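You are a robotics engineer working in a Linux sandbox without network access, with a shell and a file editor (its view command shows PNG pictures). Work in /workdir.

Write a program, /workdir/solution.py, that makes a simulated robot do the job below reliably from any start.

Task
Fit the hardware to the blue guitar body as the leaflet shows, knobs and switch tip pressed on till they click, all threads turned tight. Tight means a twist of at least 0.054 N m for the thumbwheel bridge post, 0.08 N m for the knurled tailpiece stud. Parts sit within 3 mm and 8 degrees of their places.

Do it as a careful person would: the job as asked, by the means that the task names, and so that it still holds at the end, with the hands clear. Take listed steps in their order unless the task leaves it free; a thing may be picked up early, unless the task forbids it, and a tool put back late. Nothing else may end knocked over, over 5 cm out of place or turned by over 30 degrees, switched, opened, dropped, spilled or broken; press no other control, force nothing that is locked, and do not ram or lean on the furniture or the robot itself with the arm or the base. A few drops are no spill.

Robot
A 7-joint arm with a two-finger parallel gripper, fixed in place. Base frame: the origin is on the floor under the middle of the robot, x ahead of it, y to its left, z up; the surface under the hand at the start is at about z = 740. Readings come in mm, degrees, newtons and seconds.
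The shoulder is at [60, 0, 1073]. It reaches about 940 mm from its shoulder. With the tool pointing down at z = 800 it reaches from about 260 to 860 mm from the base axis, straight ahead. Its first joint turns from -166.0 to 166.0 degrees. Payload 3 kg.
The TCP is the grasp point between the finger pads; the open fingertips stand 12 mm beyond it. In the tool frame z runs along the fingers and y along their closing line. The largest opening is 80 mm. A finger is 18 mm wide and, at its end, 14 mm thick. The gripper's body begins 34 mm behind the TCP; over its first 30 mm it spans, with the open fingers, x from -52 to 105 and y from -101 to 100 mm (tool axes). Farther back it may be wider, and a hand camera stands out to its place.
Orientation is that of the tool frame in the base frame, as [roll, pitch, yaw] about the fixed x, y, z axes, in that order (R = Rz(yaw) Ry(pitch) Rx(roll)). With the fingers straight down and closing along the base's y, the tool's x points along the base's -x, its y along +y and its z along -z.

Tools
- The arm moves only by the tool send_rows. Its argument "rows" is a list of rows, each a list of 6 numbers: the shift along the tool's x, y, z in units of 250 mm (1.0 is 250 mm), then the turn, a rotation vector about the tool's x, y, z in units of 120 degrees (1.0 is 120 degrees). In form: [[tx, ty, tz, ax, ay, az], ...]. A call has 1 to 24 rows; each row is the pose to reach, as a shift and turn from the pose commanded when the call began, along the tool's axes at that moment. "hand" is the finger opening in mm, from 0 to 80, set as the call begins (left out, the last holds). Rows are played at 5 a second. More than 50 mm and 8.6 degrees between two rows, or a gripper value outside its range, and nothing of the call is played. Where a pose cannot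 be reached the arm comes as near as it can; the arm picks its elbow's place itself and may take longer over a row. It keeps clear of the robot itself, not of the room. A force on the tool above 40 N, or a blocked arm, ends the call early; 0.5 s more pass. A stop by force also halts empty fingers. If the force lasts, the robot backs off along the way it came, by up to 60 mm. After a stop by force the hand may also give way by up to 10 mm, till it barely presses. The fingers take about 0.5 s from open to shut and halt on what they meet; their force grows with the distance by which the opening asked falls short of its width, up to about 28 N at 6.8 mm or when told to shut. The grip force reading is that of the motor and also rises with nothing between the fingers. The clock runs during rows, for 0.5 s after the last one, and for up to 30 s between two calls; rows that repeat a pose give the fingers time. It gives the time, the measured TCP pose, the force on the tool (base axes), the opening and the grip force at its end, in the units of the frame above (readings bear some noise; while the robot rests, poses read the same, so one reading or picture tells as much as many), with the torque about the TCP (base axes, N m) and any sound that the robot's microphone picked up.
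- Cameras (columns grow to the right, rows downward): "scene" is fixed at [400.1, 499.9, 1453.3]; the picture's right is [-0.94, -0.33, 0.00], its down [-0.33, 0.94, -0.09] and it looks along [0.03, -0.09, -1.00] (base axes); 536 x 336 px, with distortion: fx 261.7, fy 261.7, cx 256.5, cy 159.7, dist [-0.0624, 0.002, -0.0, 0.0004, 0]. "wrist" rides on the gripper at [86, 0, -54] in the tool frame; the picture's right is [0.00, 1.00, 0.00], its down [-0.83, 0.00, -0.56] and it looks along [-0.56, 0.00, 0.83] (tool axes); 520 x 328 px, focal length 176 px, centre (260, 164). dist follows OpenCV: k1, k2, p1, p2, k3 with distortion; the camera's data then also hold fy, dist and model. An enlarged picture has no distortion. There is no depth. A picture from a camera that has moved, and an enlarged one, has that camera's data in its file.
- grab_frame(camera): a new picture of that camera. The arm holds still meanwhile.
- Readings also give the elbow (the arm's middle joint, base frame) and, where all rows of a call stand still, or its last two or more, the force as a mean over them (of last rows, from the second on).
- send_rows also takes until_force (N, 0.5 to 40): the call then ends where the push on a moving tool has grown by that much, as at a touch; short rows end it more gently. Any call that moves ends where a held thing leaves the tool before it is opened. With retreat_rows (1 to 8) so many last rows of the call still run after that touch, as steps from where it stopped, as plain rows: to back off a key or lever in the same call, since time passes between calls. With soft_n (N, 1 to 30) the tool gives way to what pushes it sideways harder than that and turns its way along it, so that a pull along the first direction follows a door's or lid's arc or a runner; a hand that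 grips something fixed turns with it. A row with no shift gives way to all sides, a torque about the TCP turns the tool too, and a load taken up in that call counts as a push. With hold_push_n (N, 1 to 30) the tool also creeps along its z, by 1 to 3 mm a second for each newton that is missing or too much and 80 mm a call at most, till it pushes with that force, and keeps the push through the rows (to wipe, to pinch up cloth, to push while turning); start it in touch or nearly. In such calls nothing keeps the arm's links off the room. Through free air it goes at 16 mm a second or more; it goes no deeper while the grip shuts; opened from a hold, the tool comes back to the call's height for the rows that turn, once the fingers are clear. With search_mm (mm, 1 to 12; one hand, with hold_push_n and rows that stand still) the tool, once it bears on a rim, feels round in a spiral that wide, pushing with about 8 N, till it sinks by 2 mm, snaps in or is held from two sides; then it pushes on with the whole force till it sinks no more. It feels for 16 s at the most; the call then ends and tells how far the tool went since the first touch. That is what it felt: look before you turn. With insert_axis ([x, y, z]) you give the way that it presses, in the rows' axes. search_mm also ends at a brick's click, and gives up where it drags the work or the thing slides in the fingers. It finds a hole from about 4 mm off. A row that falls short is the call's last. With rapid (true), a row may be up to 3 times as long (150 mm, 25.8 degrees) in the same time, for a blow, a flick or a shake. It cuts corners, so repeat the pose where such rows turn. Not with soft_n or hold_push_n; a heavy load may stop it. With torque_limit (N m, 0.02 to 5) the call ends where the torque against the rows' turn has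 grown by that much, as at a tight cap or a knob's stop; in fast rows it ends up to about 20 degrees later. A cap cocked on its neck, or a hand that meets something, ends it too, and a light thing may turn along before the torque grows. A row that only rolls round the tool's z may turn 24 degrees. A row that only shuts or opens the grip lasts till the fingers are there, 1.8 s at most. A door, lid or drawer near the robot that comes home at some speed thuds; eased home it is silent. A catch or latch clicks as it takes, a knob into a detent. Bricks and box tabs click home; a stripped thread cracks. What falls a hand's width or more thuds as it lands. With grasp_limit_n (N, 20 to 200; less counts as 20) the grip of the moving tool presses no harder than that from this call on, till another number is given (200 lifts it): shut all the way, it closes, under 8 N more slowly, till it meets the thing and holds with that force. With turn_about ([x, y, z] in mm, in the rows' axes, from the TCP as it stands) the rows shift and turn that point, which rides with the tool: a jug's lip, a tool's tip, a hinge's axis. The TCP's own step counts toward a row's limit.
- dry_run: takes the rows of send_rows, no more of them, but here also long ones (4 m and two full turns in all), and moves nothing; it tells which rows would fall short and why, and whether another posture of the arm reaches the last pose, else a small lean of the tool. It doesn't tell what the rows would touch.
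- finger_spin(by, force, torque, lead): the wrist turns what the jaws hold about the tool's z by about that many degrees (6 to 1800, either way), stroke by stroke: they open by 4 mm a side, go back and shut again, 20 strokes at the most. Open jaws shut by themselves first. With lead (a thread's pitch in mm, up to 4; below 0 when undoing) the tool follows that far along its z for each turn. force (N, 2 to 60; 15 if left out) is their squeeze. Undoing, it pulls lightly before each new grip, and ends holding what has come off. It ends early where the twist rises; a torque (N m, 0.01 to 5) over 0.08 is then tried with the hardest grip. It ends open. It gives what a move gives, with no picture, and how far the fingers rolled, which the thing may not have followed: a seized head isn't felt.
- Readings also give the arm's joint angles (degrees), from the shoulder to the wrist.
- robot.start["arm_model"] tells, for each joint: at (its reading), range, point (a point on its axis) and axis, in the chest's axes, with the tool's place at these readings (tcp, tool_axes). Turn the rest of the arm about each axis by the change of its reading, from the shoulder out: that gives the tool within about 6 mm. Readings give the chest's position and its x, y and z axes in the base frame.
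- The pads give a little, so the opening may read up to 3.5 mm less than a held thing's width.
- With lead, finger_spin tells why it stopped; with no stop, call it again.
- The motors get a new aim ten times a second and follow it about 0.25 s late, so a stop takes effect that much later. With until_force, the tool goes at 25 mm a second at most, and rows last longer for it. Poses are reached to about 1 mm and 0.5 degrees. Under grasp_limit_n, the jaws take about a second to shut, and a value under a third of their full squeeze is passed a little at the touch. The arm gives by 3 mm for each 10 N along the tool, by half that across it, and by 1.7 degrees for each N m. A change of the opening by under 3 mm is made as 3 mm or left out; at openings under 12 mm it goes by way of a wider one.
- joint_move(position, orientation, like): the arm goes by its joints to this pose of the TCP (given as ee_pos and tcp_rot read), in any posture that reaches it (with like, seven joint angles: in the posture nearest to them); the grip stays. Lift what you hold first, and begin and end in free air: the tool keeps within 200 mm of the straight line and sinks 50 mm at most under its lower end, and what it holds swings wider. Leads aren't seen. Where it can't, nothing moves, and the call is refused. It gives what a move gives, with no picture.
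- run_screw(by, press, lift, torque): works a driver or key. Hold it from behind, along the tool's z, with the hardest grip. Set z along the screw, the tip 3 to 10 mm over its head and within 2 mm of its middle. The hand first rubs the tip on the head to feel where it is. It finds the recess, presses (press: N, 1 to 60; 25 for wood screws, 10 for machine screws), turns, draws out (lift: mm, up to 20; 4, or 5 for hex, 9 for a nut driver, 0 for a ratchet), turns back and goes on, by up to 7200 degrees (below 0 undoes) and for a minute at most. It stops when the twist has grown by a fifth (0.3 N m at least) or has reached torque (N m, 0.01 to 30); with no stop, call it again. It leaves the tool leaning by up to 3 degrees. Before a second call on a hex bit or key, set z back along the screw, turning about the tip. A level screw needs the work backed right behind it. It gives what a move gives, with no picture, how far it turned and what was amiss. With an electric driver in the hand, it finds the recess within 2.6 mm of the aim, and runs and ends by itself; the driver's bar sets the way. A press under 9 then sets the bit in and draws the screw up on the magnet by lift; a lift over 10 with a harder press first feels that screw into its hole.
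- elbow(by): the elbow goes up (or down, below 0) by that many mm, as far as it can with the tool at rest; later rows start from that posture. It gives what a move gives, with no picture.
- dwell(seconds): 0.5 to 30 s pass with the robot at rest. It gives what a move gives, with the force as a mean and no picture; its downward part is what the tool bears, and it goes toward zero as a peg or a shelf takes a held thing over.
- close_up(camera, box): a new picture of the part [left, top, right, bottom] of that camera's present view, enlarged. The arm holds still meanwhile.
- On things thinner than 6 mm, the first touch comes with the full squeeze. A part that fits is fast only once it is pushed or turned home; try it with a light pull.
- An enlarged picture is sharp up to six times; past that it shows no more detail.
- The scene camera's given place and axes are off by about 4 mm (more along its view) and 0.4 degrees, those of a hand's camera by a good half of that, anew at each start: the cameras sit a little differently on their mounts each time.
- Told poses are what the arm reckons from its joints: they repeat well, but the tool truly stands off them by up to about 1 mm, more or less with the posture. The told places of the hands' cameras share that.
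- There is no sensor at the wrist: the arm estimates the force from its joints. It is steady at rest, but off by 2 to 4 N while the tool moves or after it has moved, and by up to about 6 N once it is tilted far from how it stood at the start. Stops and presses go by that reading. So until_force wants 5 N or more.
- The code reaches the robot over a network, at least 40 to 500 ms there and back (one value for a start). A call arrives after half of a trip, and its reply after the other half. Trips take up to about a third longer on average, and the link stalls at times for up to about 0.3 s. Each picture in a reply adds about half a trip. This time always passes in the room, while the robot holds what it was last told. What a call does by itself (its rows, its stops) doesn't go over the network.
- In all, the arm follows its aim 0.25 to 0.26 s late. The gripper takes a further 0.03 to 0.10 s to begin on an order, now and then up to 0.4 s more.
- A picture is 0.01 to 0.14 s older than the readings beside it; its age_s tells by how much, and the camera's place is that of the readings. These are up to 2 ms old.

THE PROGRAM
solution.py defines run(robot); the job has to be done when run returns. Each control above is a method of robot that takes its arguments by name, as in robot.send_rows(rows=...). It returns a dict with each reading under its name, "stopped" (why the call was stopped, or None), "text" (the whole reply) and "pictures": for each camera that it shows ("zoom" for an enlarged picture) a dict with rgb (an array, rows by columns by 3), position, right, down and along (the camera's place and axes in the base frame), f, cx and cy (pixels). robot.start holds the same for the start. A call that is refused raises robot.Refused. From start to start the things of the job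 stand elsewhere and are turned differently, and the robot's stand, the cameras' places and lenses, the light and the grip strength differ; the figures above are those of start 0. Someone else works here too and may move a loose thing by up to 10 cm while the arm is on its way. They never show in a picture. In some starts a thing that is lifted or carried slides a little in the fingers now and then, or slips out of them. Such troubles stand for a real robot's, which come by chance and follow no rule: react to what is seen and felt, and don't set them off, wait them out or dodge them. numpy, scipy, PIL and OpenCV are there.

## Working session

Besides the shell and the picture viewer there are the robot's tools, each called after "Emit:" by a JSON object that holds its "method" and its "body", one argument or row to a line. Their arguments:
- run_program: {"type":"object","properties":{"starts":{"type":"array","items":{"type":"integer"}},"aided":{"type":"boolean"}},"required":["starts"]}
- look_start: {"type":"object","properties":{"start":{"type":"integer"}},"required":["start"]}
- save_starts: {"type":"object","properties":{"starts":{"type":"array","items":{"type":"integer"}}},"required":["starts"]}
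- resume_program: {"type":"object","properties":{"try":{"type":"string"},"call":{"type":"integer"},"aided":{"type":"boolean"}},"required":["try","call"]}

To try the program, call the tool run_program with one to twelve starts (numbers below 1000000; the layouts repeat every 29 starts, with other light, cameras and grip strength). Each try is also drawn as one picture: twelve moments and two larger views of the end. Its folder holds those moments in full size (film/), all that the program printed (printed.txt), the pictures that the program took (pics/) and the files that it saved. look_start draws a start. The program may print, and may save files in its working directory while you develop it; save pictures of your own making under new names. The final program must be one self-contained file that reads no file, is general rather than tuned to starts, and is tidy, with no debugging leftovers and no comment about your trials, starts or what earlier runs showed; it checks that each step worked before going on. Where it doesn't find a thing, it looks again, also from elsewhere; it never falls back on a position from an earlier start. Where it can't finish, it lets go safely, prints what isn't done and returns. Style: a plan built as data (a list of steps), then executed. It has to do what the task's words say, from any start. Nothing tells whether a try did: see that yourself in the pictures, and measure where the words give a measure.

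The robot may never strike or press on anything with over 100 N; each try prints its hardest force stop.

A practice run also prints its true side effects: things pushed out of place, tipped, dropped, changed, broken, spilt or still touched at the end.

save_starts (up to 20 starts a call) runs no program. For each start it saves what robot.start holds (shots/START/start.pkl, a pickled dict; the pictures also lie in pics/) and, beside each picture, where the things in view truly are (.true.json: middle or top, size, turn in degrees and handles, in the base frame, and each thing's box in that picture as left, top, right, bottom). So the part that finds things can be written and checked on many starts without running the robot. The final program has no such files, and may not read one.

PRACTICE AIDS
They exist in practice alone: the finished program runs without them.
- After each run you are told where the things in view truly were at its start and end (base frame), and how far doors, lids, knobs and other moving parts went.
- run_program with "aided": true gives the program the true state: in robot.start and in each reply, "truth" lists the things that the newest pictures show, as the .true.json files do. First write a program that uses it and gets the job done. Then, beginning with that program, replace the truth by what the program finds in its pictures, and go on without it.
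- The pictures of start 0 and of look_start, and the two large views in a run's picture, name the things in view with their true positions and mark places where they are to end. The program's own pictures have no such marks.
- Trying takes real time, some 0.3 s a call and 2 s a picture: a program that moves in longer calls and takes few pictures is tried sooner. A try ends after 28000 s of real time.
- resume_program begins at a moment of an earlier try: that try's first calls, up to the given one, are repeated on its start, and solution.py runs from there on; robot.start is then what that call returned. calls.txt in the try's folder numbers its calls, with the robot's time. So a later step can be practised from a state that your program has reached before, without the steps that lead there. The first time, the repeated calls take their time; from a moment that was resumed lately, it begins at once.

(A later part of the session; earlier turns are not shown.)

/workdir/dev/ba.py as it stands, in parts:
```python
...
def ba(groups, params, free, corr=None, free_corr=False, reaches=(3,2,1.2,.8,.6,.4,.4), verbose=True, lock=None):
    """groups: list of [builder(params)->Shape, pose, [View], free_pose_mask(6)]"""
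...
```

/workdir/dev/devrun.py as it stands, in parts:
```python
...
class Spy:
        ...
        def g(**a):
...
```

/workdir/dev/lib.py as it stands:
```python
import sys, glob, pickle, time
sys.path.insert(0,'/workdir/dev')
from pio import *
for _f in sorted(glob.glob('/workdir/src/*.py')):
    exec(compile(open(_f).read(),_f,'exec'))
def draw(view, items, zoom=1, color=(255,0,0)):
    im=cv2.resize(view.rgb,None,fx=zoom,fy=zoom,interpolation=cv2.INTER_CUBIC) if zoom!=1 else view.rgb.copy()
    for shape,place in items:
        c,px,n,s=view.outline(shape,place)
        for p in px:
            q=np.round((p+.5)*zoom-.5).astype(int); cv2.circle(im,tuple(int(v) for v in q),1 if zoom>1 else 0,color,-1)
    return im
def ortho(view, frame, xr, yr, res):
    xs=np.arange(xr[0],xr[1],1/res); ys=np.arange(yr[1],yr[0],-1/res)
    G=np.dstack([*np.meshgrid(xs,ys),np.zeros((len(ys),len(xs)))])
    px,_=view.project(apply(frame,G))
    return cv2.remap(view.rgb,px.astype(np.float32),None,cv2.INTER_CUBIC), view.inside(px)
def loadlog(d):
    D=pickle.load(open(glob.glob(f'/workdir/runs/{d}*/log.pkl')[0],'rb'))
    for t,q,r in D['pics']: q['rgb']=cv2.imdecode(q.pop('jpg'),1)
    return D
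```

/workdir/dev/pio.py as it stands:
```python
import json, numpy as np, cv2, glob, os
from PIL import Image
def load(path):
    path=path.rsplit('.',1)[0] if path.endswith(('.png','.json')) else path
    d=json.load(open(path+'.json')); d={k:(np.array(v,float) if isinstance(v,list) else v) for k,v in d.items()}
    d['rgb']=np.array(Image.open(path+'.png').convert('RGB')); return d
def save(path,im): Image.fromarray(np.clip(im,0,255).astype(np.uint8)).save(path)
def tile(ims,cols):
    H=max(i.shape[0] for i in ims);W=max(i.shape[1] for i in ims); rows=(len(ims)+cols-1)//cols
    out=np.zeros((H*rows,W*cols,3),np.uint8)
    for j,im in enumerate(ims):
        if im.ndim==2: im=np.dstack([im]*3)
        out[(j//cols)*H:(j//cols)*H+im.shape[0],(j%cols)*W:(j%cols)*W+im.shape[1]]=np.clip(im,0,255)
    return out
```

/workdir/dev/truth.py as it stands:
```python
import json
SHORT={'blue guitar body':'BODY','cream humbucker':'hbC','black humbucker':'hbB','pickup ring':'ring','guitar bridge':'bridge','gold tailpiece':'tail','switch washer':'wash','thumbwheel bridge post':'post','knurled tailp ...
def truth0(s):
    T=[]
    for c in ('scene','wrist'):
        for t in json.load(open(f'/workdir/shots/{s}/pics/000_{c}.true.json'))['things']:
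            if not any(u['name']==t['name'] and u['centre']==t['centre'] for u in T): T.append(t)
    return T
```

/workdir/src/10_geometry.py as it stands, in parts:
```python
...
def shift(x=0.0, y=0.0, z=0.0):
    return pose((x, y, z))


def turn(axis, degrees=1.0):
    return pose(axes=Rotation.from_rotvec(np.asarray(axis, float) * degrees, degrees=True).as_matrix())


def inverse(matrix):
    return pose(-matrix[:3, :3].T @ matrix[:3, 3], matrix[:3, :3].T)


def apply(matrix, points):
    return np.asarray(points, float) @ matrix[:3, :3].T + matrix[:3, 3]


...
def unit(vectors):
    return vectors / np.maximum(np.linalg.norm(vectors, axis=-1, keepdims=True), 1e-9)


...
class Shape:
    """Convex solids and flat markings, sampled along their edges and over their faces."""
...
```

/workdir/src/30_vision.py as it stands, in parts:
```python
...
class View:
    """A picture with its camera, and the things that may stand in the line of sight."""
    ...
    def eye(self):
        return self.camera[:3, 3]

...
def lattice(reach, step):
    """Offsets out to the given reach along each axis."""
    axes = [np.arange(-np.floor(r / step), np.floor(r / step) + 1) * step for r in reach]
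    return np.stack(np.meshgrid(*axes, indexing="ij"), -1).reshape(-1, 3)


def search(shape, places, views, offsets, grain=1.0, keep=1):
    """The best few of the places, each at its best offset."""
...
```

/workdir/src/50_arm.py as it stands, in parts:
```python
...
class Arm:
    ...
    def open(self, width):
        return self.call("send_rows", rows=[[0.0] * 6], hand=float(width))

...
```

Emit:
{"method": "run_program", "body": {
  "starts": [4,14,7,9],
  "aided": true
}}

```text
start 4: the program ran to its end; ended at 276 s after 183 calls; force stops 0; side effects: none; picture: runs/012_start4/film.png
truly, at the start (base frame, mm): blue guitar body middle [455.0, 390.0, 771.0], turned -47.0 degrees; cream humbucker middle [640.0, 147.0, 763.0], turned -44.0 degrees; pickup ring middle [702.0, 242.0, 752.0], turned -67.0 degrees; black humbucker middle [674.0, 93.0, 763.0], turned 148.0 degrees; pickup ring middle [819.0, 189.0, 753.0], turned -79.0 degrees; guitar bridge middle [274.0, 606.0, 761.0], turned 170.0 degrees; gold tailpiece middle [291.0, 723.0, 757.0], turned 146.0 degrees; switch washer middle [594.0, 90.0, 758.0], turned -44.0 degrees; thumbwheel bridge post middle [157.0, 598.0, 761.0], turned -92.0 degrees; knurled tailpiece stud middle [233.0, 726.0, 761.0], turned -43.0 degrees; thumbwheel bridge post middle [120.0, 530.0, 761.0], turned -35.0 degrees; knurled tailpiece stud middle [160.0, 460.0, 752.0], turned 39.0 degrees; gold volume knob middle [356.0, 661.0, 756.0], turned -107.0 degrees; black tone knob middle [181.0, 542.0, 756.0], turned -165.0 degrees; gold volume knob middle [216.0, 634.0, 756.0], turned 129.0 degrees; black tone knob middle [183.0, 672.0, 756.0], turned -44.0 degrees
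truly, at the end (base frame, mm): blue guitar body middle [455.0, 390.0, 771.0], turned -47.0 degrees; cream humbucker middle [640.0, 147.0, 763.0], turned -44.0 degrees; black humbucker middle [674.0, 93.0, 763.0], turned 148.0 degrees; pickup ring middle [819.0, 189.0, 753.0], turned -79.0 degrees; guitar bridge middle [274.0, 606.0, 761.0], turned 170.0 degrees; gold tailpiece middle [291.0, 723.0, 757.0], turned 146.0 degrees; thumbwheel bridge post middle [451.0, 452.0, 789.0], turned 72.0 degrees; knurled tailpiece stud middle [233.0, 726.0, 761.0], turned -43.0 degrees; thumbwheel bridge post middle [120.0, 530.0, 761.0], turned -35.0 degrees; knurled tailpiece stud middle [160.0, 460.0, 752.0], turned 39.0 degrees; gold volume knob middle [356.0, 661.0, 756.0], turned -107.0 degrees; black tone knob middle [181.0, 542.0, 756.0], turned -165.0 degrees; gold volume knob middle [216.0, 634.0, 756.0], turned 128.0 degrees; black tone knob middle [183.0, 672.0, 756.0], turned -44.0 degrees; hardware leaflet middle [691.0, 548.0, 873.0], turned -46.0 degrees; bridge parts board middle [214.0, 617.0, 748.0], turned -45.0 degrees
stopped: the twist at the wrist rose to the torque asked for
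spin 0.1 244.4 7.4 (789.0, 73.0, 0)
   [157 finger_spin] fingers rolled: 2.0 | strokes: 2 | stopped: the twist at the wrist rose to the torque asked for
spin 0.13 257.0 9.4 (789.0, 74.0, 0)
   [159 finger_spin] fingers rolled: 2.0 | strokes: 2 | stopped: the twist at the wrist rose to the torque asked for
spin 0.17 269.9 11.3 (789.0, 74.0, 0)
   [161 finger_spin] fingers rolled: 20.0 | strokes: 1
spin 0.25 275.6 19.7 (789.0, 72.0, 0)
..........................................................................................................................................................................................................................................................................................................................................................................................................................................................................................................................................................................................................................................................................................................................................................................................................................................................................................................................................................................................................................................................................................................................................................................................................................................................................................................................................................................................................................................................................................................................................................................................................................................................................................................................................................................................................................................................................................................................................................................................................................................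......................................

start 14: the program ran to its end; ended at 286 s after 183 calls; force stops 0; side effects: none; picture: runs/012_start14/film.png
truly, at the start (base frame, mm): blue guitar body middle [491.0, 2.0, 771.0], turned -90.0 degrees; cream humbucker middle [443.0, -283.0, 763.0], turned -94.0 degrees; pickup ring middle [558.0, -292.0, 752.0], turned -94.0 degrees; black humbucker middle [440.0, -409.0, 760.0], turned 0.0 degrees; pickup ring middle [509.0, -362.0, 752.0], turned 100.0 degrees; guitar bridge middle [464.0, 344.0, 763.0], turned -89.0 degrees; gold tailpiece middle [600.0, 381.0, 758.0], turned 105.0 degrees; switch washer middle [370.0, -284.0, 758.0], turned -94.0 degrees; thumbwheel bridge post middle [616.0, 320.0, 761.0], turned -18.0 degrees; knurled tailpiece stud middle [436.0, 257.0, 761.0], turned 60.0 degrees; thumbwheel bridge post middle [416.0, 422.0, 752.0], turned -11.0 degrees; knurled tailpiece stud middle [346.0, 258.0, 752.0], turned -9.0 degrees; gold volume knob middle [347.0, 416.0, 747.0], turned 82.0 degrees; black tone knob middle [381.0, 332.0, 756.0], turned -1.0 degrees; gold volume knob middle [392.0, 251.0, 756.0], turned -101.0 degrees; black tone knob middle [600.0, 253.0, 756.0], turned 143.0 degrees
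truly, at the end (base frame, mm): blue guitar body middle [491.0, 2.0, 771.0], turned -90.0 degrees; cream humbucker middle [443.0, -283.0, 763.0], turned -94.0 degrees; black humbucker middle [440.0, -409.0, 760.0], turned 0.0 degrees; pickup ring middle [509.0, -362.0, 752.0], turned 100.0 degrees; guitar bridge middle [464.0, 344.0, 763.0], turned -89.0 degrees; gold tailpiece middle [600.0, 381.0, 758.0], turned 105.0 degrees; switch washer middle [370.0, -284.0, 758.0], turned -94.0 degrees; thumbwheel bridge post middle [530.0, 50.0, 789.0], turned 149.0 degrees; knurled tailpiece stud middle [436.0, 257.0, 761.0], turned 60.0 degrees; thumbwheel bridge post middle [416.0, 422.0, 752.0], turned -11.0 degrees; knurled tailpiece stud middle [347.0, 258.0, 752.0], turned -9.0 degrees; gold volume knob middle [347.0, 416.0, 747.0], turned 82.0 degrees; black tone knob middle [381.0, 332.0, 756.0], turned -1.0 degrees; gold volume knob middle [392.0, 251.0, 756.0], turned -101.0 degrees; black tone knob middle [600.0, 253.0, 756.0], turned 143.0 degrees; bridge parts board middle [494.0, 314.0, 748.0], turned -90.0 degrees

   [155 finger_spin] fingers rolled: 2.0 | strokes: 2 | stopped: the twist at the wrist rose to the torque asked for
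spin 0.1 258.9 20.6 (789.0, 149.0, 0)
   [157 finger_spin] fingers rolled: 2.0 | strokes: 2 | stopped: the twist at the wrist rose to the torque asked for
spin 0.13 272.1 4.0 (789.0, 149.0, 0)
   [159 finger_spin] fingers rolled: 20.0 | strokes: 1
spin 0.17 278.5 20.0 (789.0, 149.0, 0)
   [161 finger_spin] fingers rolled: 20.0 | strokes: 1
spin 0.25 285.3 20.0 (789.0, 149.0, 0)
................................................................................................................................................................................................................................................................................................................................................................................................................................................................................................................................................................................................................................................................................................................................................................................................................................................................................................................................................................................................................................................................................................................................................................................................................................................................................................................................................................................................................................................................................................................................................................................................................................................................................................................................................................................................................................................................................................................................................................................................................................................................................

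start 7: the program ran to its end; ended at 313 s after 183 calls; force stops 0; side effects: none; picture: runs/012_start7/film.png
truly, at the start (base frame, mm): blue guitar body middle [521.0, -16.0, 771.0], turned -88.0 degrees; cream humbucker middle [446.0, -309.0, 763.0], turned -94.0 degrees; pickup ring middle [560.0, -317.0, 752.0], turned -94.0 degrees; black humbucker middle [441.0, -381.0, 763.0], turned -94.0 degrees; pickup ring middle [556.0, -389.0, 752.0], turned -94.0 degrees; guitar bridge middle [497.0, 311.0, 761.0], turned -112.0 degrees; gold tailpiece middle [558.0, 365.0, 763.0], turned -90.0 degrees; switch washer middle [372.0, -311.0, 758.0], turned -94.0 degrees; thumbwheel bridge post middle [638.0, 317.0, 752.0], turned -18.0 degrees; knurled tailpiece stud middle [352.0, 352.0, 761.0], turned -179.0 degrees; thumbwheel bridge post middle [412.0, 392.0, 761.0], turned 3.0 degrees; knurled tailpiece stud middle [639.0, 409.0, 752.0], turned 16.0 degrees; gold volume knob middle [359.0, 391.0, 756.0], turned 76.0 degrees; black tone knob middle [418.0, 312.0, 756.0], turned -86.0 degrees; gold volume knob middle [365.0, 249.0, 752.0], turned -87.0 degrees; black tone knob middle [525.0, 407.0, 756.0], turned -176.0 degrees
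truly, at the end (base frame, mm): blue guitar body middle [522.0, -16.0, 771.0], turned -88.0 degrees; black humbucker middle [441.0, -381.0, 763.0], turned -94.0 degrees; guitar bridge middle [496.0, 311.0, 761.0], turned -112.0 degrees; gold tailpiece middle [558.0, 365.0, 763.0], turned -90.0 degrees; switch washer middle [372.0, -311.0, 758.0], turned -94.0 degrees; thumbwheel bridge post middle [560.0, 34.0, 789.0], turned -160.0 degrees; knurled tailpiece stud middle [352.0, 352.0, 761.0], turned -179.0 degrees; thumbwheel bridge post middle [412.0, 392.0, 761.0], turned 3.0 degrees; knurled tailpiece stud middle [639.0, 409.0, 752.0], turned 16.0 degrees; gold volume knob middle [359.0, 391.0, 756.0], turned 76.0 degrees; black tone knob middle [418.0, 312.0, 756.0], turned -86.0 degrees; gold volume knob middle [365.0, 249.0, 752.0], turned -86.0 degrees; black tone knob middle [525.0, 407.0, 756.0], turned -176.0 degrees; hardware leaflet middle [853.0, -77.0, 873.0], turned -92.0 degrees; bridge parts board middle [488.0, 335.0, 748.0], turned -90.0 degrees; pickup parts board middle [478.0, -348.0, 750.0], turned -94.0 degrees
155 finger_spin] fingers rolled: 2.0 | strokes: 2 | stopped: the twist at the wrist rose to the torque asked for
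spin 0.1 283.0 14.6 (789.0, -158.0, 0)
   [157 finger_spin] fingers rolled: 2.0 | strokes: 2 | stopped: the twist at the wrist rose to the torque asked for
spin 0.13 297.5 18.1 (789.0, -160.0, 0)
   [159 finger_spin] fingers rolled: 20.0 | strokes: 1
spin 0.17 304.8 20.0 (789.0, -160.0, 0)
   [161 finger_spin] fingers rolled: 20.0 | strokes: 1
spin 0.25 312.3 20.0 (789.0, -160.0, 0)
................................................................................................................................................................................................................................................................................................................................................................................................................................................................................................................................................................................................................................................................................................................................................................................................................................................................................................................................................................................................................................................................................................................................................................................................................................................................................................................................................................................................................................................................................................................................................................................................................................................................................................................................................................................................................................................................................................................................................................................................................................................................................

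start 9: the program ran to its end; ended at 317 s after 183 calls; force stops 2, the hardest at 40 N; side effects: none; picture: runs/012_start9/film.png
truly, at the start (base frame, mm): blue guitar body middle [500.0, 288.0, 771.0], turned -45.0 degrees; cream humbucker middle [622.0, 53.0, 759.0], turned 132.0 degrees; pickup ring middle [761.0, 107.0, 752.0], turned -48.0 degrees; black humbucker middle [709.0, -55.0, 763.0], turned 2.0 degrees; pickup ring middle [826.0, 33.0, 752.0], turned -49.0 degrees; guitar bridge middle [251.0, 500.0, 763.0], turned 123.0 degrees; gold tailpiece middle [258.0, 580.0, 763.0], turned -56.0 degrees; switch washer middle [624.0, -22.0, 758.0], turned -48.0 degrees; thumbwheel bridge post middle [237.0, 612.0, 761.0], turned 99.0 degrees; knurled tailpiece stud middle [176.0, 465.0, 761.0], turned -145.0 degrees; thumbwheel bridge post middle [303.0, 564.0, 761.0], turned -117.0 degrees; knurled tailpiece stud middle [443.0, 574.0, 752.0], turned 178.0 degrees; gold volume knob middle [105.0, 476.0, 756.0], turned -56.0 degrees; black tone knob middle [182.0, 386.0, 752.0], turned -124.0 degrees; gold volume knob middle [221.0, 414.0, 751.0], turned -93.0 degrees; black tone knob middle [134.0, 511.0, 756.0], turned 0.0 degrees
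truly, at the end (base frame, mm): blue guitar body middle [500.0, 288.0, 771.0], turned -45.0 degrees; cream humbucker middle [622.0, 53.0, 759.0], turned 132.0 degrees; pickup ring middle [761.0, 107.0, 752.0], turned -48.0 degrees; black humbucker middle [709.0, -55.0, 763.0], turned 2.0 degrees; pickup ring middle [826.0, 33.0, 752.0], turned -49.0 degrees; guitar bridge middle [251.0, 500.0, 763.0], turned 123.0 degrees; gold tailpiece middle [258.0, 580.0, 763.0], turned -56.0 degrees; switch washer middle [624.0, -22.0, 758.0], turned -48.0 degrees; thumbwheel bridge post middle [493.0, 350.0, 789.0], turned -97.0 degrees; knurled tailpiece stud middle [176.0, 465.0, 761.0], turned -145.0 degrees; thumbwheel bridge post middle [303.0, 564.0, 761.0], turned -117.0 degrees; gold volume knob middle [105.0, 476.0, 756.0], turned -56.0 degrees; black tone knob middle [182.0, 386.0, 752.0], turned -124.0 degrees; gold volume knob middle [221.0, 414.0, 751.0], turned -93.0 degrees; black tone knob middle [134.0, 511.0, 756.0], turned 0.0 degrees; hardware leaflet middle [766.0, 484.0, 873.0], turned -40.0 degrees
   [155 finger_spin] fingers rolled: 2.0 | strokes: 2 | stopped: the twist at the wrist rose to the torque asked for
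spin 0.1 286.3 9.7 (789.0, -95.0, 0)
   [157 finger_spin] fingers rolled: 12.0 | strokes: 2 | stopped: the twist at the wrist rose to the torque asked for
spin 0.13 301.7 17.8 (789.0, -96.0, 0)
   [159 finger_spin] fingers rolled: 20.0 | strokes: 1
spin 0.17 308.4 19.9 (789.0, -97.0, 0)
   [161 finger_spin] fingers rolled: 20.0 | strokes: 1
spin 0.25 316.1 20.2 (789.0, -97.0, 0)
................................................................................................................................................................................................................................................................................................................................................................................................................................................................................................................................................................................................................................................................................................................................................................................................................................................................................................................................................................................................................................................................................................................................................................................................................................................................................................................................................................................................................................................................................................................................................................................................................................................................................................................................................................................................................................................................................................................................................................................................................................................................................
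```

```bash
cd /workdir; for s in 4 14; do echo == $s; grep -v '^\.\.\.' runs/012_start$s/printed.txt | sed 's/stopped in row.*/STOP/' | cut -c1-200 | tail -n +7; done; for s in 7 9; do echo == $s; grep -v '^\.\.\.' runs/012_start$s/printed.txt | sed 's/stopped in row.*/STOP/' | cut -c1-200 | tail -n 28; done
```

```text
== 4
[  42.9   30.2    6.2  116.5   -5.7   33.6 -186.2]
#34 down t38 p[-47.8  36.9  22. ] F[-1.8 -1.3 -0.7] w3.1 g29.9 STOP
#35 push t40 p[-47.9  37.   22. ] F[-3.7 -3.5  5.6] w3.1 g29.5 
0 42.5 [ 92.  44. -44. 113.  47.  43.  60.] [-47.4  36.7  21.5] [-3.5, 0.1, 4.5] -0.12  (792.0, -14.0, 0)
1 51.6 [ 93.  45. -45. 113.  47.  43.  61.] [-47.4  36.9  20.5] [-1.8, 0.5, 1.5] -0.17  (792.0, -74.0, 0)
2 60.5 [ 93.  45. -45. 113.  46.  43.  61.] [-47.5  36.8  20.6] [-0.1, 0.8, 2.4] -0.32  (792.0, -164.0, 0)
3 69.4 [ 93.  45. -45. 113.  47.  43.  60.] [-47.4  36.7  20.1] [-0.8, 1.4, -2.0] -0.12  (791.0, -48.0, 0)
4 79.2 [ 92.  45. -44. 113.  47.  43.  60.] [-48.   36.7  19.8] [-0.1, 0.5, -1.3] -0.33  (791.0, 36.0, 0)
5 88.8 [ 93.  45. -45. 113.  47.  43.  60.] [-47.7  37.   20.4] [-2.2, -0.7, 0.5] -0.27  (790.0, 123.0, 0)
6 97.7 [ 93.  45. -45. 112.  47.  44.  60.] [-47.5  36.7  20. ] [2.5, -2.7, -0.7] -0.21  (789.0, -149.0, 0)
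7 106.6 [ 93.  45. -45. 113.  48.  43.  60.] [-46.4  36.9  20.7] [-3.6, -0.2, 0.8] -0.12  (789.0, 90.0, 0)
8 115.4 [ 93.  45. -45. 113.  48.  44.  60.] [-47.3  36.9  20.9] [0.7, -3.7, 1.5] -0.19  (789.0, 90.0, 0)
9 124.3 [ 93.  45. -46. 113.  48.  44.  59.] [-46.9  36.9  21.1] [-2.3, -1.2, 2.0] -0.07  (789.0, 90.0, 0)
10 133.2 [ 94.  46. -46. 113.  48.  44.  60.] [-47.2  36.9  21.1] [-1.5, -2.4, 1.6] -0.17  (789.0, 90.0, 0)
#93 wheel t145 p[-48.4  37.8  13.8] F[-1.4  0.7 -0.9] w21.7 g0.1 
free [0.03 0.04 0.05 0.04] None STOP
lim 0.03 w 15.4 rolled 1.1 [-0.18 -0.18] [-0.27 -0.26 -0.26 -0.26] STOP
   (789.0, 89.0, 0)
lim 0.03 w 15.4 rolled 1.2 [-0.11 -0.1 ] [-0.25 -0.26 -0.26 -0.25] STOP
   (789.0, 88.0, 0)
lim 0.05 w 15.4 rolled 13.5 [-0.08 -0.09] [-0.25 -0.24 -0.24 -0.24] STOP
   (789.0, 74.0, 0)
lim 0.05 w 15.4 rolled 0.7 [-0.14 -0.14] [-0.2 -0.2 -0.2 -0.2] STOP
   (789.0, 73.0, 0)
lim 0.08 w 15.4 rolled 3.2 [-0.16 -0.15] [-0.16 -0.16 -0.16 -0.16] STOP
   (789.0, 73.0, 0)
   [151 finger_spin] fingers rolled: 2.0 | strokes: 2 | stopped: the twist at the wrist rose to the torque asked for
spin 0.06 219.4 2.8 (789.0, 75.0, 0)
   [153 finger_spin] fingers rolled: 2.0 | strokes: 2 | stopped: the twist at the wrist rose to the torque asked for
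spin 0.08 231.8 2.5 (789.0, 75.0, 0)
   [155 finger_spin] fingers rolled: 2.0 | strokes: 2 | stopped: the twist at the wrist rose to the torque asked for
spin 0.1 244.4 7.4 (789.0, 73.0, 0)
   [157 finger_spin] fingers rolled: 2.0 | strokes: 2 | stopped: the twist at the wrist rose to the torque asked for
spin 0.13 257.0 9.4 (789.0, 74.0, 0)
   [159 finger_spin] fingers rolled: 2.0 | strokes: 2 | stopped: the twist at the wrist rose to the torque asked for
spin 0.17 269.9 11.3 (789.0, 74.0, 0)
   [161 finger_spin] fingers rolled: 20.0 | strokes: 1
spin 0.25 275.6 19.7 (789.0, 72.0, 0)
== 14
[  -0.4   15.4    5.8  142.6   -3.8   21.9 -185.9]
#34 down t39 p[-48.4  36.6  22.1] F[-0.3  0.3  0.7] w3.1 g27.7 STOP
#35 push t41 p[-48.4  36.6  22.1] F[-1.9  0.2  6.1] w3.1 g27.9 
0 44.0 [ 58.  28. -45. 139.  46.  28.  58.] [-48.5  36.6  21.3] [-1.2, -1.1, 4.2] 0.1  (792.0, -118.0, 0)
1 53.1 [ 57.  28. -44. 139.  46.  28.  59.] [-48.5  36.8  21.3] [0.1, -0.6, 0.2] -0.05  (791.0, -36.0, 0)
2 63.4 [ 57.  28. -45. 139.  46.  28.  59.] [-48.   36.7  20.3] [1.5, -0.2, -3.4] -0.01  (790.0, 55.0, 0)
3 73.5 [ 57.  28. -45. 139.  46.  28.  59.] [-48.   36.7  20.3] [0.0, 0.6, -0.1] -0.07  (790.0, 141.0, 0)
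4 83.2 [ 57.  28. -45. 139.  46.  28.  59.] [-48.   36.8  20.2] [-0.4, 0.4, -0.1] -0.01  (789.0, -127.0, 0)
5 92.5 [ 57.  28. -45. 139.  47.  28.  59.] [-48.2  36.6  20.9] [-0.7, -0.2, 0.8] -0.01  (789.0, 170.0, 0)
6 101.8 [ 58.  28. -46. 139.  46.  28.  58.] [-49.1  36.4  20.3] [1.4, -0.2, 0.7] 0.01  (789.0, 170.0, 0)
7 111.2 [ 57.  28. -45. 139.  46.  28.  59.] [-48.5  36.5  20.5] [-1.5, 1.2, 0.6] -0.05  (789.0, 170.0, 0)
8 120.9 [ 58.  28. -46. 139.  46.  28.  59.] [-47.8  36.8  20.9] [-2.1, -1.5, 5.3] 0.08  (789.0, 170.0, 0)
9 130.3 [ 58.  28. -46. 139.  46.  28.  59.] [-48.4  36.6  20.7] [1.0, 0.9, 2.0] -0.02  (789.0, 170.0, 0)
10 139.8 [ 58.  29. -46. 139.  47.  28.  58.] [-48.4  36.6  20.8] [-1.7, 1.8, 1.0] -0.03  (789.0, 170.0, 0)
#93 wheel t152 p[-48.5  36.4  13. ] F[-0.9  0.2  0.4] w21.8 g0.0 
free [0.11 0.14 0.11 0.12] None STOP
lim 0.03 w 15.7 rolled 0.8 [-0.05 -0.04] [-0.01  0.    0.    0.  ] STOP
   (789.0, 169.0, 0)
lim 0.03 w 15.7 rolled 1.2 [0.02 0.02] [-0.02 -0.03 -0.04 -0.02] STOP
   (789.0, 168.0, 0)
lim 0.05 w 15.7 rolled 0.6 [-0.03 -0.05] [-0.01  0.   -0.03 -0.03] STOP
   (789.0, 167.0, 0)
lim 0.05 w 15.7 rolled 1.2 [-0.01 -0.01] [-0.04 -0.05 -0.04 -0.05] STOP
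   (789.0, 166.0, 0)
lim 0.08 w 15.7 rolled 5.5 [0.01 0.01] [0.03 0.04 0.03 0.03] STOP
   (789.0, 162.0, 0)
   [151 finger_spin] fingers rolled: 2.0 | strokes: 2 | stopped: the twist at the wrist rose to the torque asked for
spin 0.06 231.5 5.6 (789.0, 161.0, 0)
   [153 finger_spin] fingers rolled: 2.0 | strokes: 2 | stopped: the twist at the wrist rose to the torque asked for
spin 0.08 245.0 11.1 (789.0, 157.0, 0)
   [155 finger_spin] fingers rolled: 2.0 | strokes: 2 | stopped: the twist at the wrist rose to the torque asked for
spin 0.1 258.9 20.6 (789.0, 149.0, 0)
   [157 finger_spin] fingers rolled: 2.0 | strokes: 2 | stopped: the twist at the wrist rose to the torque asked for
spin 0.13 272.1 4.0 (789.0, 149.0, 0)
   [159 finger_spin] fingers rolled: 20.0 | strokes: 1
spin 0.17 278.5 20.0 (789.0, 149.0, 0)
   [161 finger_spin] fingers rolled: 20.0 | strokes: 1
spin 0.25 285.3 20.0 (789.0, 149.0, 0)
== 7
7 122.7 [ 54.  32. -46. 133.  47.  32.  58.] [-47.9  36.3  21.4] [-5.3, -3.5, 2.1] -0.29  (789.0, -140.0, 0)
8 133.4 [ 55.  33. -46. 133.  47.  32.  59.] [-48.2  36.5  20.8] [-5.2, -2.3, 2.0] -0.27  (789.0, -140.0, 0)
9 144.3 [ 52.  31. -43. 134.  45.  30.  60.] [-47.8  36.2  20.7] [-1.8, -0.9, 1.0] -0.23  (789.0, -140.0, 0)
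10 154.8 [ 52.  31. -43. 134.  44.  30.  60.] [-48.2  36.5  20.8] [-6.3, -1.1, -1.8] -0.2  (789.0, -140.0, 0)
#93 wheel t169 p[-47.9  37.3  13.4] F[-1.8 -0.8  0.5] w21.9 g0.1 
free [-0.03 -0.07 -0.05 -0.03] STOP
lim 0.03 w 15.6 rolled 0.5 [-0.07 -0.09] [-0.11 -0.12 -0.12 -0.09] STOP
   (789.0, -142.0, 0)
lim 0.03 w 15.6 rolled 1.7 [-0.1 -0.1] [-0.09 -0.09 -0.08 -0.09] STOP
   (789.0, -143.0, 0)
lim 0.05 w 15.6 rolled 2.1 [-0.06 -0.06] [-0.15 -0.19 -0.17 -0.16] STOP
   (789.0, -146.0, 0)
lim 0.05 w 15.6 rolled 2.0 [-0.09 -0.09] [0.02 0.05 0.03 0.03] STOP
   (789.0, -148.0, 0)
lim 0.08 w 15.6 rolled 18.3 [0.05 0.07] [-0.36 -0.35 -0.34 -0.34] STOP
   (789.0, -160.0, 0)
   [151 finger_spin] fingers rolled: 1.0 | strokes: 2 | stopped: the twist at the wrist rose to the torque asked for
spin 0.06 256.0 1.7 (789.0, -156.0, 0)
   [153 finger_spin] fingers rolled: 2.0 | strokes: 2 | stopped: the twist at the wrist rose to the torque asked for
spin 0.08 269.7 6.5 (789.0, -154.0, 0)
   [155 finger_spin] fingers rolled: 2.0 | strokes: 2 | stopped: the twist at the wrist rose to the torque asked for
spin 0.1 283.0 14.6 (789.0, -158.0, 0)
   [157 finger_spin] fingers rolled: 2.0 | strokes: 2 | stopped: the twist at the wrist rose to the torque asked for
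spin 0.13 297.5 18.1 (789.0, -160.0, 0)
   [159 finger_spin] fingers rolled: 20.0 | strokes: 1
spin 0.17 304.8 20.0 (789.0, -160.0, 0)
   [161 finger_spin] fingers rolled: 20.0 | strokes: 1
spin 0.25 312.3 20.0 (789.0, -160.0, 0)
== 9
7 125.2 [ 86.  40. -46. 121.  48.  39.  59.] [-48.   36.2  20.4] [-2.0, -2.3, -1.3] 0.14  (789.0, -78.0, 0)
8 136.5 [ 87.  40. -46. 122.  48.  39.  58.] [-48.2  36.   20.5] [-1.4, 0.2, -2.0] 0.05  (789.0, -78.0, 0)
9 146.7 [ 86.  40. -46. 122.  48.  38.  58.] [-47.9  36.   20.4] [1.8, -0.1, -2.0] 0.08  (789.0, -78.0, 0)
10 157.0 [ 87.  41. -46. 122.  48.  39.  58.] [-48.   36.2  21.2] [-1.0, -0.1, -0.9] 0.16  (789.0, -78.0, 0)
#93 wheel t171 p[-48.3  36.7  14. ] F[ 0.3  0.6 -1.4] w21.8 g0.1 
free [0.37 0.37 0.36 0.36] None STOP
lim 0.03 w 15.6 rolled 0.5 [0.03 0.04] [0.2  0.19 0.2  0.19] STOP
   (789.0, -79.0, 0)
lim 0.03 w 15.6 rolled 0.5 [0.28 0.28] [0.07 0.09 0.09 0.09] STOP
   (789.0, -79.0, 0)
lim 0.05 w 16.7 rolled 4.3 [0.2 0.2] [0.09 0.09 0.1  0.11] STOP
   (789.0, -79.0, 0)
lim 0.05 w 15.6 rolled 1.0 [0.18 0.17] [0.21 0.21 0.21 0.21] STOP
   (789.0, -80.0, 0)
lim 0.08 w 15.6 rolled 2.6 [0.19 0.18] [-0.01 -0.02 -0.02 -0.01] STOP
   (789.0, -83.0, 0)
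   [151 finger_spin] fingers rolled: 2.0 | strokes: 2 | stopped: the twist at the wrist rose to the torque asked for
spin 0.06 260.0 3.0 (789.0, -86.0, 0)
   [153 finger_spin] fingers rolled: 2.0 | strokes: 2 | stopped: the twist at the wrist rose to the torque asked for
spin 0.08 272.9 3.3 (789.0, -91.0, 0)
   [155 finger_spin] fingers rolled: 2.0 | strokes: 2 | stopped: the twist at the wrist rose to the torque asked for
spin 0.1 286.3 9.7 (789.0, -95.0, 0)
   [157 finger_spin] fingers rolled: 12.0 | strokes: 2 | stopped: the twist at the wrist rose to the torque asked for
spin 0.13 301.7 17.8 (789.0, -96.0, 0)
   [159 finger_spin] fingers rolled: 20.0 | strokes: 1
spin 0.17 308.4 19.9 (789.0, -97.0, 0)
   [161 finger_spin] fingers rolled: 20.0 | strokes: 1
spin 0.25 316.1 20.2 (789.0, -97.0, 0)
```

```bash
cd /workdir
grep -v '^\.\.\.' runs/012_start9/printed.txt | cut -c1-220 | head -20; grep -n "40 N" runs/012_start9/printed.txt | cut -c1-250 | head -4; cat runs/010_start0/printed.txt | grep -c . ; python3 - <<'E'
import pickle
s=pickle.load(open('shots/0/start.pkl','rb')); m=s['arm_model']
print({k:v for k,v in m.items()}); print(s['pictures']['scene'].keys(), s['pictures']['scene'].get('dist'))
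E
```

```text
fingers [-0.53 -0.27 -2.92] [-0.25 -0.3  -3.09]
B [502.13 289.26 783.22]
post at [236.7 611.3 748.2] tilt 0.3 [180. 221.]
#24 shut t30 p[-415.4   39.7   -9.5] F[-0.3  1.4 -0.7] w2.9 g28.0 
 held [ 0.3  0.2 25.5] -> [ 0.  -0.3 25.5] [-0.1 -0.  -0. ] [54. 72.]
 body [-1.01  0.58 -0.33] [-0.   -0.    0.15] [ 95. 117.]
[  33.3   25.2    5.4  125.3   -4.4   29.7 -187.5]
#34 down t47 p[-48.7  36.9  25.2] F[-1.3  0.8 -0.3] w2.9 g28.1 stopped in row 8: the force on the tool changed by
#35 push t49 p[-48.2  36.2  22.1] F[-3.4 -2.5  4.5] w2.9 g27.8 
0 52.1 [ 86.  40. -46. 122.  47.  39.  58.] [-48.2  36.1  21.4] [-3.4, -3.2, 4.5] 0.36  (792.0, 143.0, 0)
1 62.8 [ 86.  40. -46. 121.  47.  39.  58.] [-47.9  36.3  20.5] [0.3, 2.0, -1.0] 0.2  (791.0, -80.0, 0)
2 73.7 [ 86.  40. -45. 122.  47.  38.  59.] [-47.3  36.   19.9] [3.8, 1.5, -1.1] 0.23  (791.0, -1.0, 0)
3 84.0 [ 86.  40. -45. 122.  48.  38.  58.] [-47.7  36.   19.7] [4.0, 0.6, -1.2] 0.29  (790.0, 84.0, 0)
4 94.5 [ 86.  40. -45. 122.  47.  38.  59.] [-48.2  36.3  19.9] [-0.5, 0.6, -2.9] 0.03  (790.0, 173.0, 0)
5 104.8 [ 86.  40. -46. 122.  48.  38.  58.] [-47.6  36.1  19.3] [0.5, 1.5, -1.2] 0.06  (789.0, -77.0, 0)
6 114.9 [ 86.  40. -46. 122.  48.  39.  58.] [-48.2  36.3  21.4] [0.1, 0.6, -1.2] 0.07  (789.0, -78.0, 0)
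7 125.2 [ 86.  40. -46. 121.  48.  39.  59.] [-48.   36.2  20.4] [-2.0, -2.3, -1.3] 0.14  (789.0, -78.0, 0)
8 136.5 [ 87.  40. -46. 122.  48.  39.  58.] [-48.2  36.   20.5] [-1.4, 0.2, -2.0] 0.05  (789.0, -78.0, 0)
9 146.7 [ 86.  40. -46. 122.  48.  38.  58.] [-47.9  36.   20.4] [1.8, -0.1, -2.0] 0.08  (789.0, -78.0, 0)
10 157.0 [ 87.  41. -46. 122.  48.  39.  58.] [-48.   36.2  21.2] [-1.0, -0.1, -0.9] 0.16  (789.0, -78.0, 0)
70
{'at': [46.76, -19.63, 0.21, 135.44, 0.09, 64.15, 46.84], 'range': [[-164.0, 164.0], [-99.0, 99.0], [-164.0, 164.0], [6.0, 174.0], [-164.0, 164.0], [-33.0, 179.0], [-209.0, 119.0]], 'point': [[60.0, 0.0, 0.0], [60.0, 0.0, 0.0], [-12.7, -77.3, 297.6], [40.3, -20.5, 325.4], [300.8, 258.3, 232.4], [300.8, 258.3, 232.4], [361.0, 322.7, 125.5]], 'axis': [[0.0, 0.0, 1.0], [-0.7285, 0.685, 0.0], [-0.2301, -0.2447, 0.9419], [-0.7309, 0.6825, -0.0012], [0.6148, 0.6576, -0.4354], [-0.7304, 0.683, 0.0002], [0.0004, 0.0006, -1.0]], 'slides': [False, False, False, False, False, False, False], 'tcp': [361.0, 322.7, 25.5], 'tool_axes': [[-1.0, -0.0014, -0.0004], [-0.0014, 1.0, 0.0006], [0.0004, 0.0006, -1.0]]}
dict_keys(['position', 'right', 'down', 'along', 'f', 'cx', 'cy', 'fy', 'dist', 'model', 'age_s', 'rgb']) [-0.0624  0.002  -0.      0.0004  0.    ]
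```

```bash
cd /workdir && cat > /tmp/a.py <<'E'
exec(open('/workdir/dev/lib.py').read()); exec(open('/workdir/dev/truth.py').read())
ims=[]
for s in range(20):
    st=pickle.load(open(f'shots/{s}/start.pkl','rb')); w=st['pictures']['wrist']; c=st['pictures']['scene']
    rgb=w['rgb'].astype(float); g=(rgb[...,1]>1.12*rgb[...,0])&(rgb[...,1]>1.03*rgb[...,2]); b=(rgb[...,2]>1.8*rgb[...,0])&(rgb[...,2]>1.15*rgb[...,1])
    T=truth0(s); body=[t for t in T if 'body' in t['name']][0]
    print(s,'f',round(w['f']),'dist' in w,'mat',np.median(rgb[g],0) if g.sum()>500 else None,'blue',np.median(rgb[b],0) if b.sum()>500 else None,[ (t['name'],t['centre'],t['size']) for t in T if t['name'] not in SHORT])
    ims.append(cv2.resize(c['rgb'],(402,252)))
save('/tmp/o.png',tile(ims,4))
E
python3 /tmp/a.py
```

```text
0 f 176 False mat [ 87. 106.  93.] blue [ 52.  96. 143.] []
1 f 176 False mat [101. 121. 102.] blue [ 61. 111. 159.] []
2 f 176 False mat [104. 125. 106.] blue [ 58. 107. 154.] []
3 f 176 False mat [ 88. 103.  82.] blue [ 46.  83. 114.] []
4 f 176 False mat [ 93. 116.  99.] blue [ 55. 102. 147.] []
5 f 176 False mat [101. 118.  96.] blue [ 58. 103. 143.] []
6 f 176 False mat [110. 125.  97.] blue [ 59. 103. 137.] []
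7 f 176 False mat [100. 120.  97.] blue [ 67. 121. 164.] []
8 f 176 False mat [106. 121. 100.] blue [ 53.  94. 131.] []
9 f 176 False mat [ 97. 114.  97.] blue [ 55.  99. 143.] []
10 f 176 False mat [ 83. 102.  87.] blue [ 45.  84. 121.] []
11 f 176 False mat [76. 94. 77.] blue [ 40.  81. 116.] []
12 f 176 False mat [ 89. 109.  92.] blue [ 54.  96. 135.] []
13 f 176 False mat [100. 122. 104.] blue [ 54.  98. 140.] []
14 f 176 False mat [77. 98. 87.] blue [ 50.  96. 144.] []
15 f 176 False mat [ 98. 114.  97.] blue [ 64. 112. 160.] []
16 f 176 False mat [ 85. 102.  86.] blue [ 47.  86. 124.] []
17 f 176 False mat [ 83. 104.  89.] blue [ 43.  90. 135.] []
18 f 176 False mat [67. 82. 71.] blue [ 34.  68. 101.] []
19 f 176 False mat [75. 98. 88.] blue [ 41.  85. 132.] []
```

View /tmp/o.png

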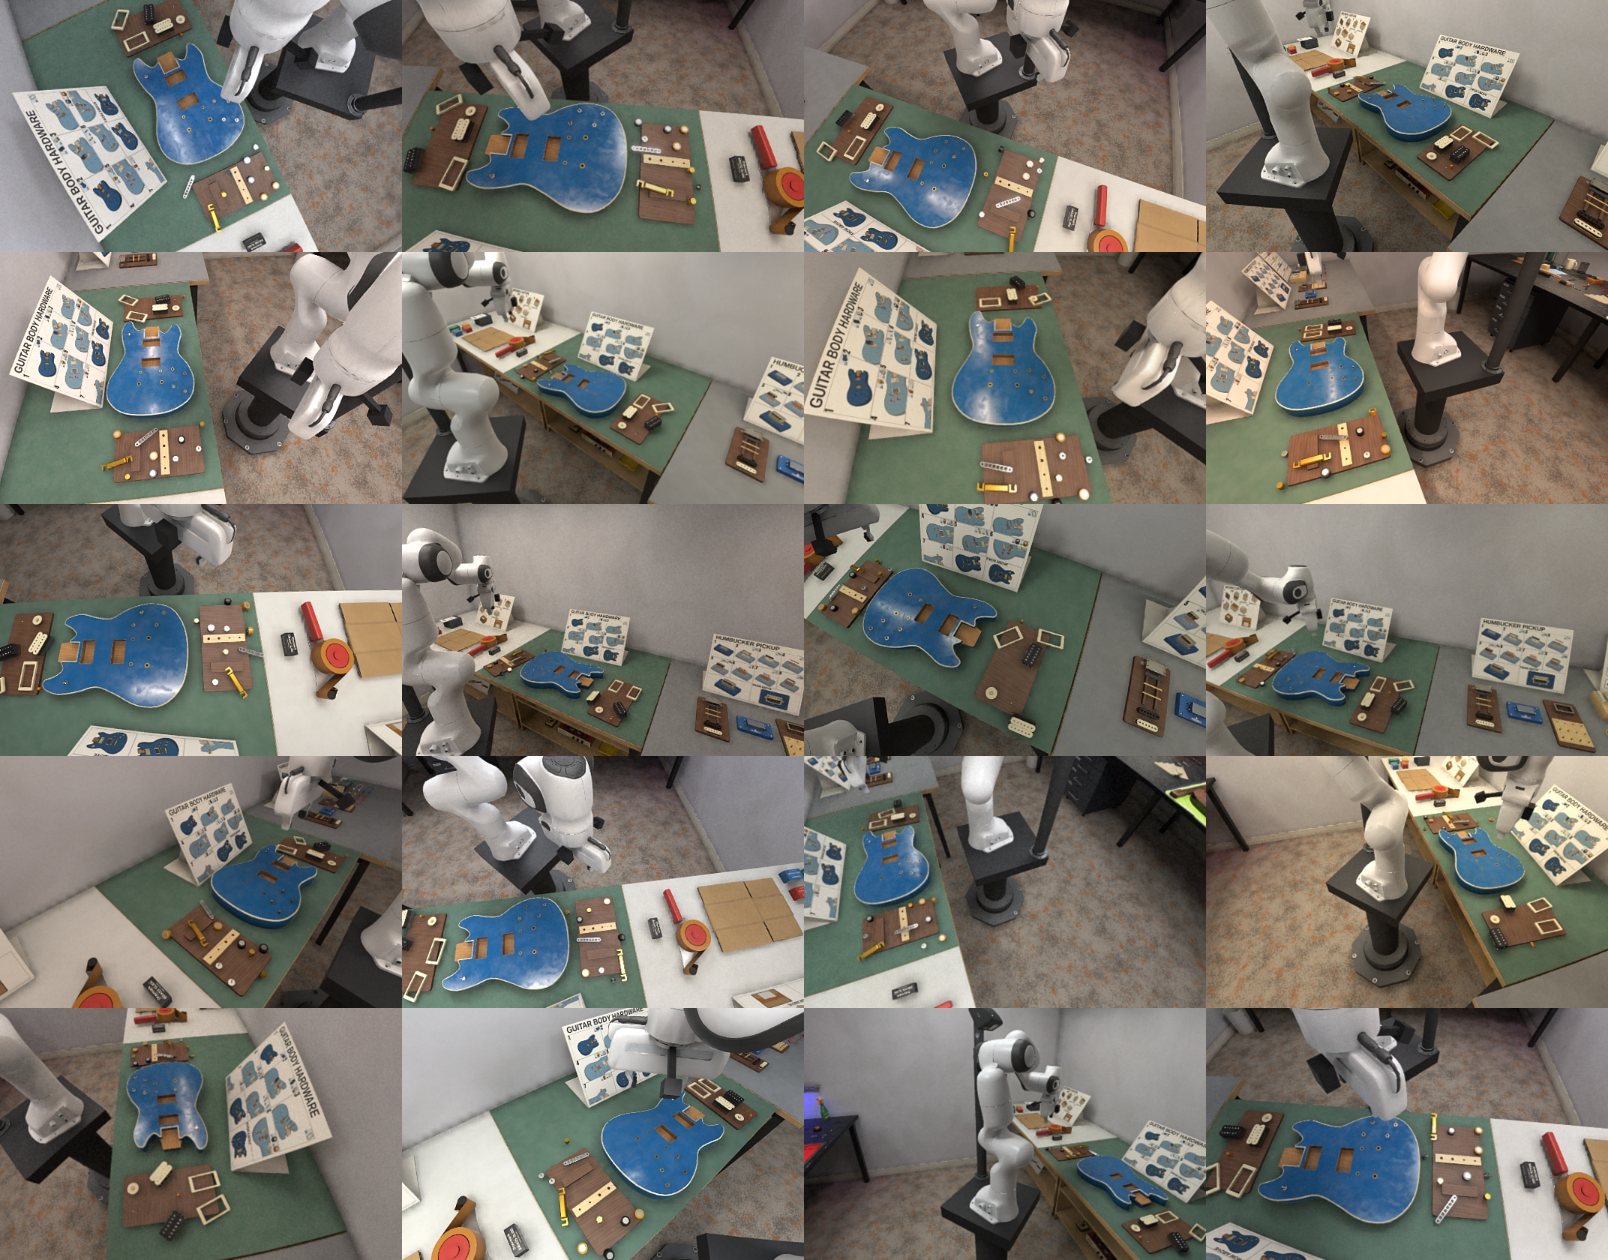

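```bash
cd /workdir && cat > /tmp/a.py <<'E'
exec(open('/workdir/dev/lib.py').read()); exec(open('/workdir/dev/ba.py').read())
def leaf(p):
    return Shape([],[(np.array([(-p['w'],0,0),(p['w'],0,0),(p['w'],p['d'],p['h']),(-p['w'],p['d'],p['h'])]),unit(np.array([0,-265,192.])),None)],spacing=5)
st=pickle.load(open('shots/4/start.pkl','rb')); ims=[]
for s,c,yaw in((4,[691,548],-46),(9,[766,484],-40),(0,[691,548],-46),(7,[853,-77],-92)):
    q=dict(pickle.load(open(f'shots/{s}/start.pkl','rb'))['pictures']['scene']); K=np.array([[q['f'],0,q['cx']-.5],[0,q['fy'],q['cy']-.5],[0,0,1]]); q['rgb']=cv2.undistort(q['rgb'],K,np.array(q['dist']))
    v=View(q); v.cid=0; p=dict(w=210,d=140,h=262)
    Ps=[shift(*c,742)@turn(Z,yaw+k)@shift(0,-80) for k in(range(-10,11,2) if s==0 else [0])]
    P=search(leaf(p),Ps,[v],lattice((40,40,0),3),4)[0]; g=[leaf,P,[v],[1,1,0,0,0,1]]
    p,_=ba([g],p,['w','d','h'],[np.eye(4)],reaches=(25,20,15,10,8,6,5,4,4)); print(apply(inverse(g[1]),[*c,873]).round())
    ims.append(draw(v,[(leaf(p),g[1])]))
save('/tmp/o.png',tile(ims,2))
E
python3 /tmp/a.py; grep -h -o "{'name': 'leaf[^}]*}" -r runs/*/printed.txt | head -2; python3 - <<'E'
import pickle,glob
for f in sorted(glob.glob('/workdir/runs/*/log.pkl'))[1:]:
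    D=pickle.load(open(f,'rb')); print(f[14:28],[(t['name'],t['centre'],t['size'],t['yaw']) for t in D['things'] if t['name'] in('leaf','bb','pb')][:3])
E
```

```text
{'w': 214.14, 'd': 153.05, 'h': 263.85}
rms [0.27]
 pose [630.49 475.69 742.  ] yaw -45.54 tilt 0.00
[ -9.  94. 131.]
{'w': 212.58, 'd': 149.24, 'h': 254.78}
rms [0.83]
 pose [701.75 421.53 742.  ] yaw -39.57 tilt 0.00
[ 10.  89. 131.]
{'w': 208.96, 'd': 130.81, 'h': 248.03}
rms [0.53]
 pose [625.09 532.34 742.  ] yaw -36.60 tilt 0.00
[ 44.  52. 131.]
{'w': 212.2, 'd': 149.67, 'h': 256.79}
rms [0.35]
 pose [757.09 -76.95 742.  ] yaw -91.52 tilt 0.00
[ -2.  96. 131.]
006_start1/log []
006_start2/log []
007_start13/lo []
007_start2/log []
009_start2/log []
010_start0/log []
011_start14/lo []
011_start4/log []
012_start14/lo []
012_start4/log []
012_start7/log []
012_start9/log []
```

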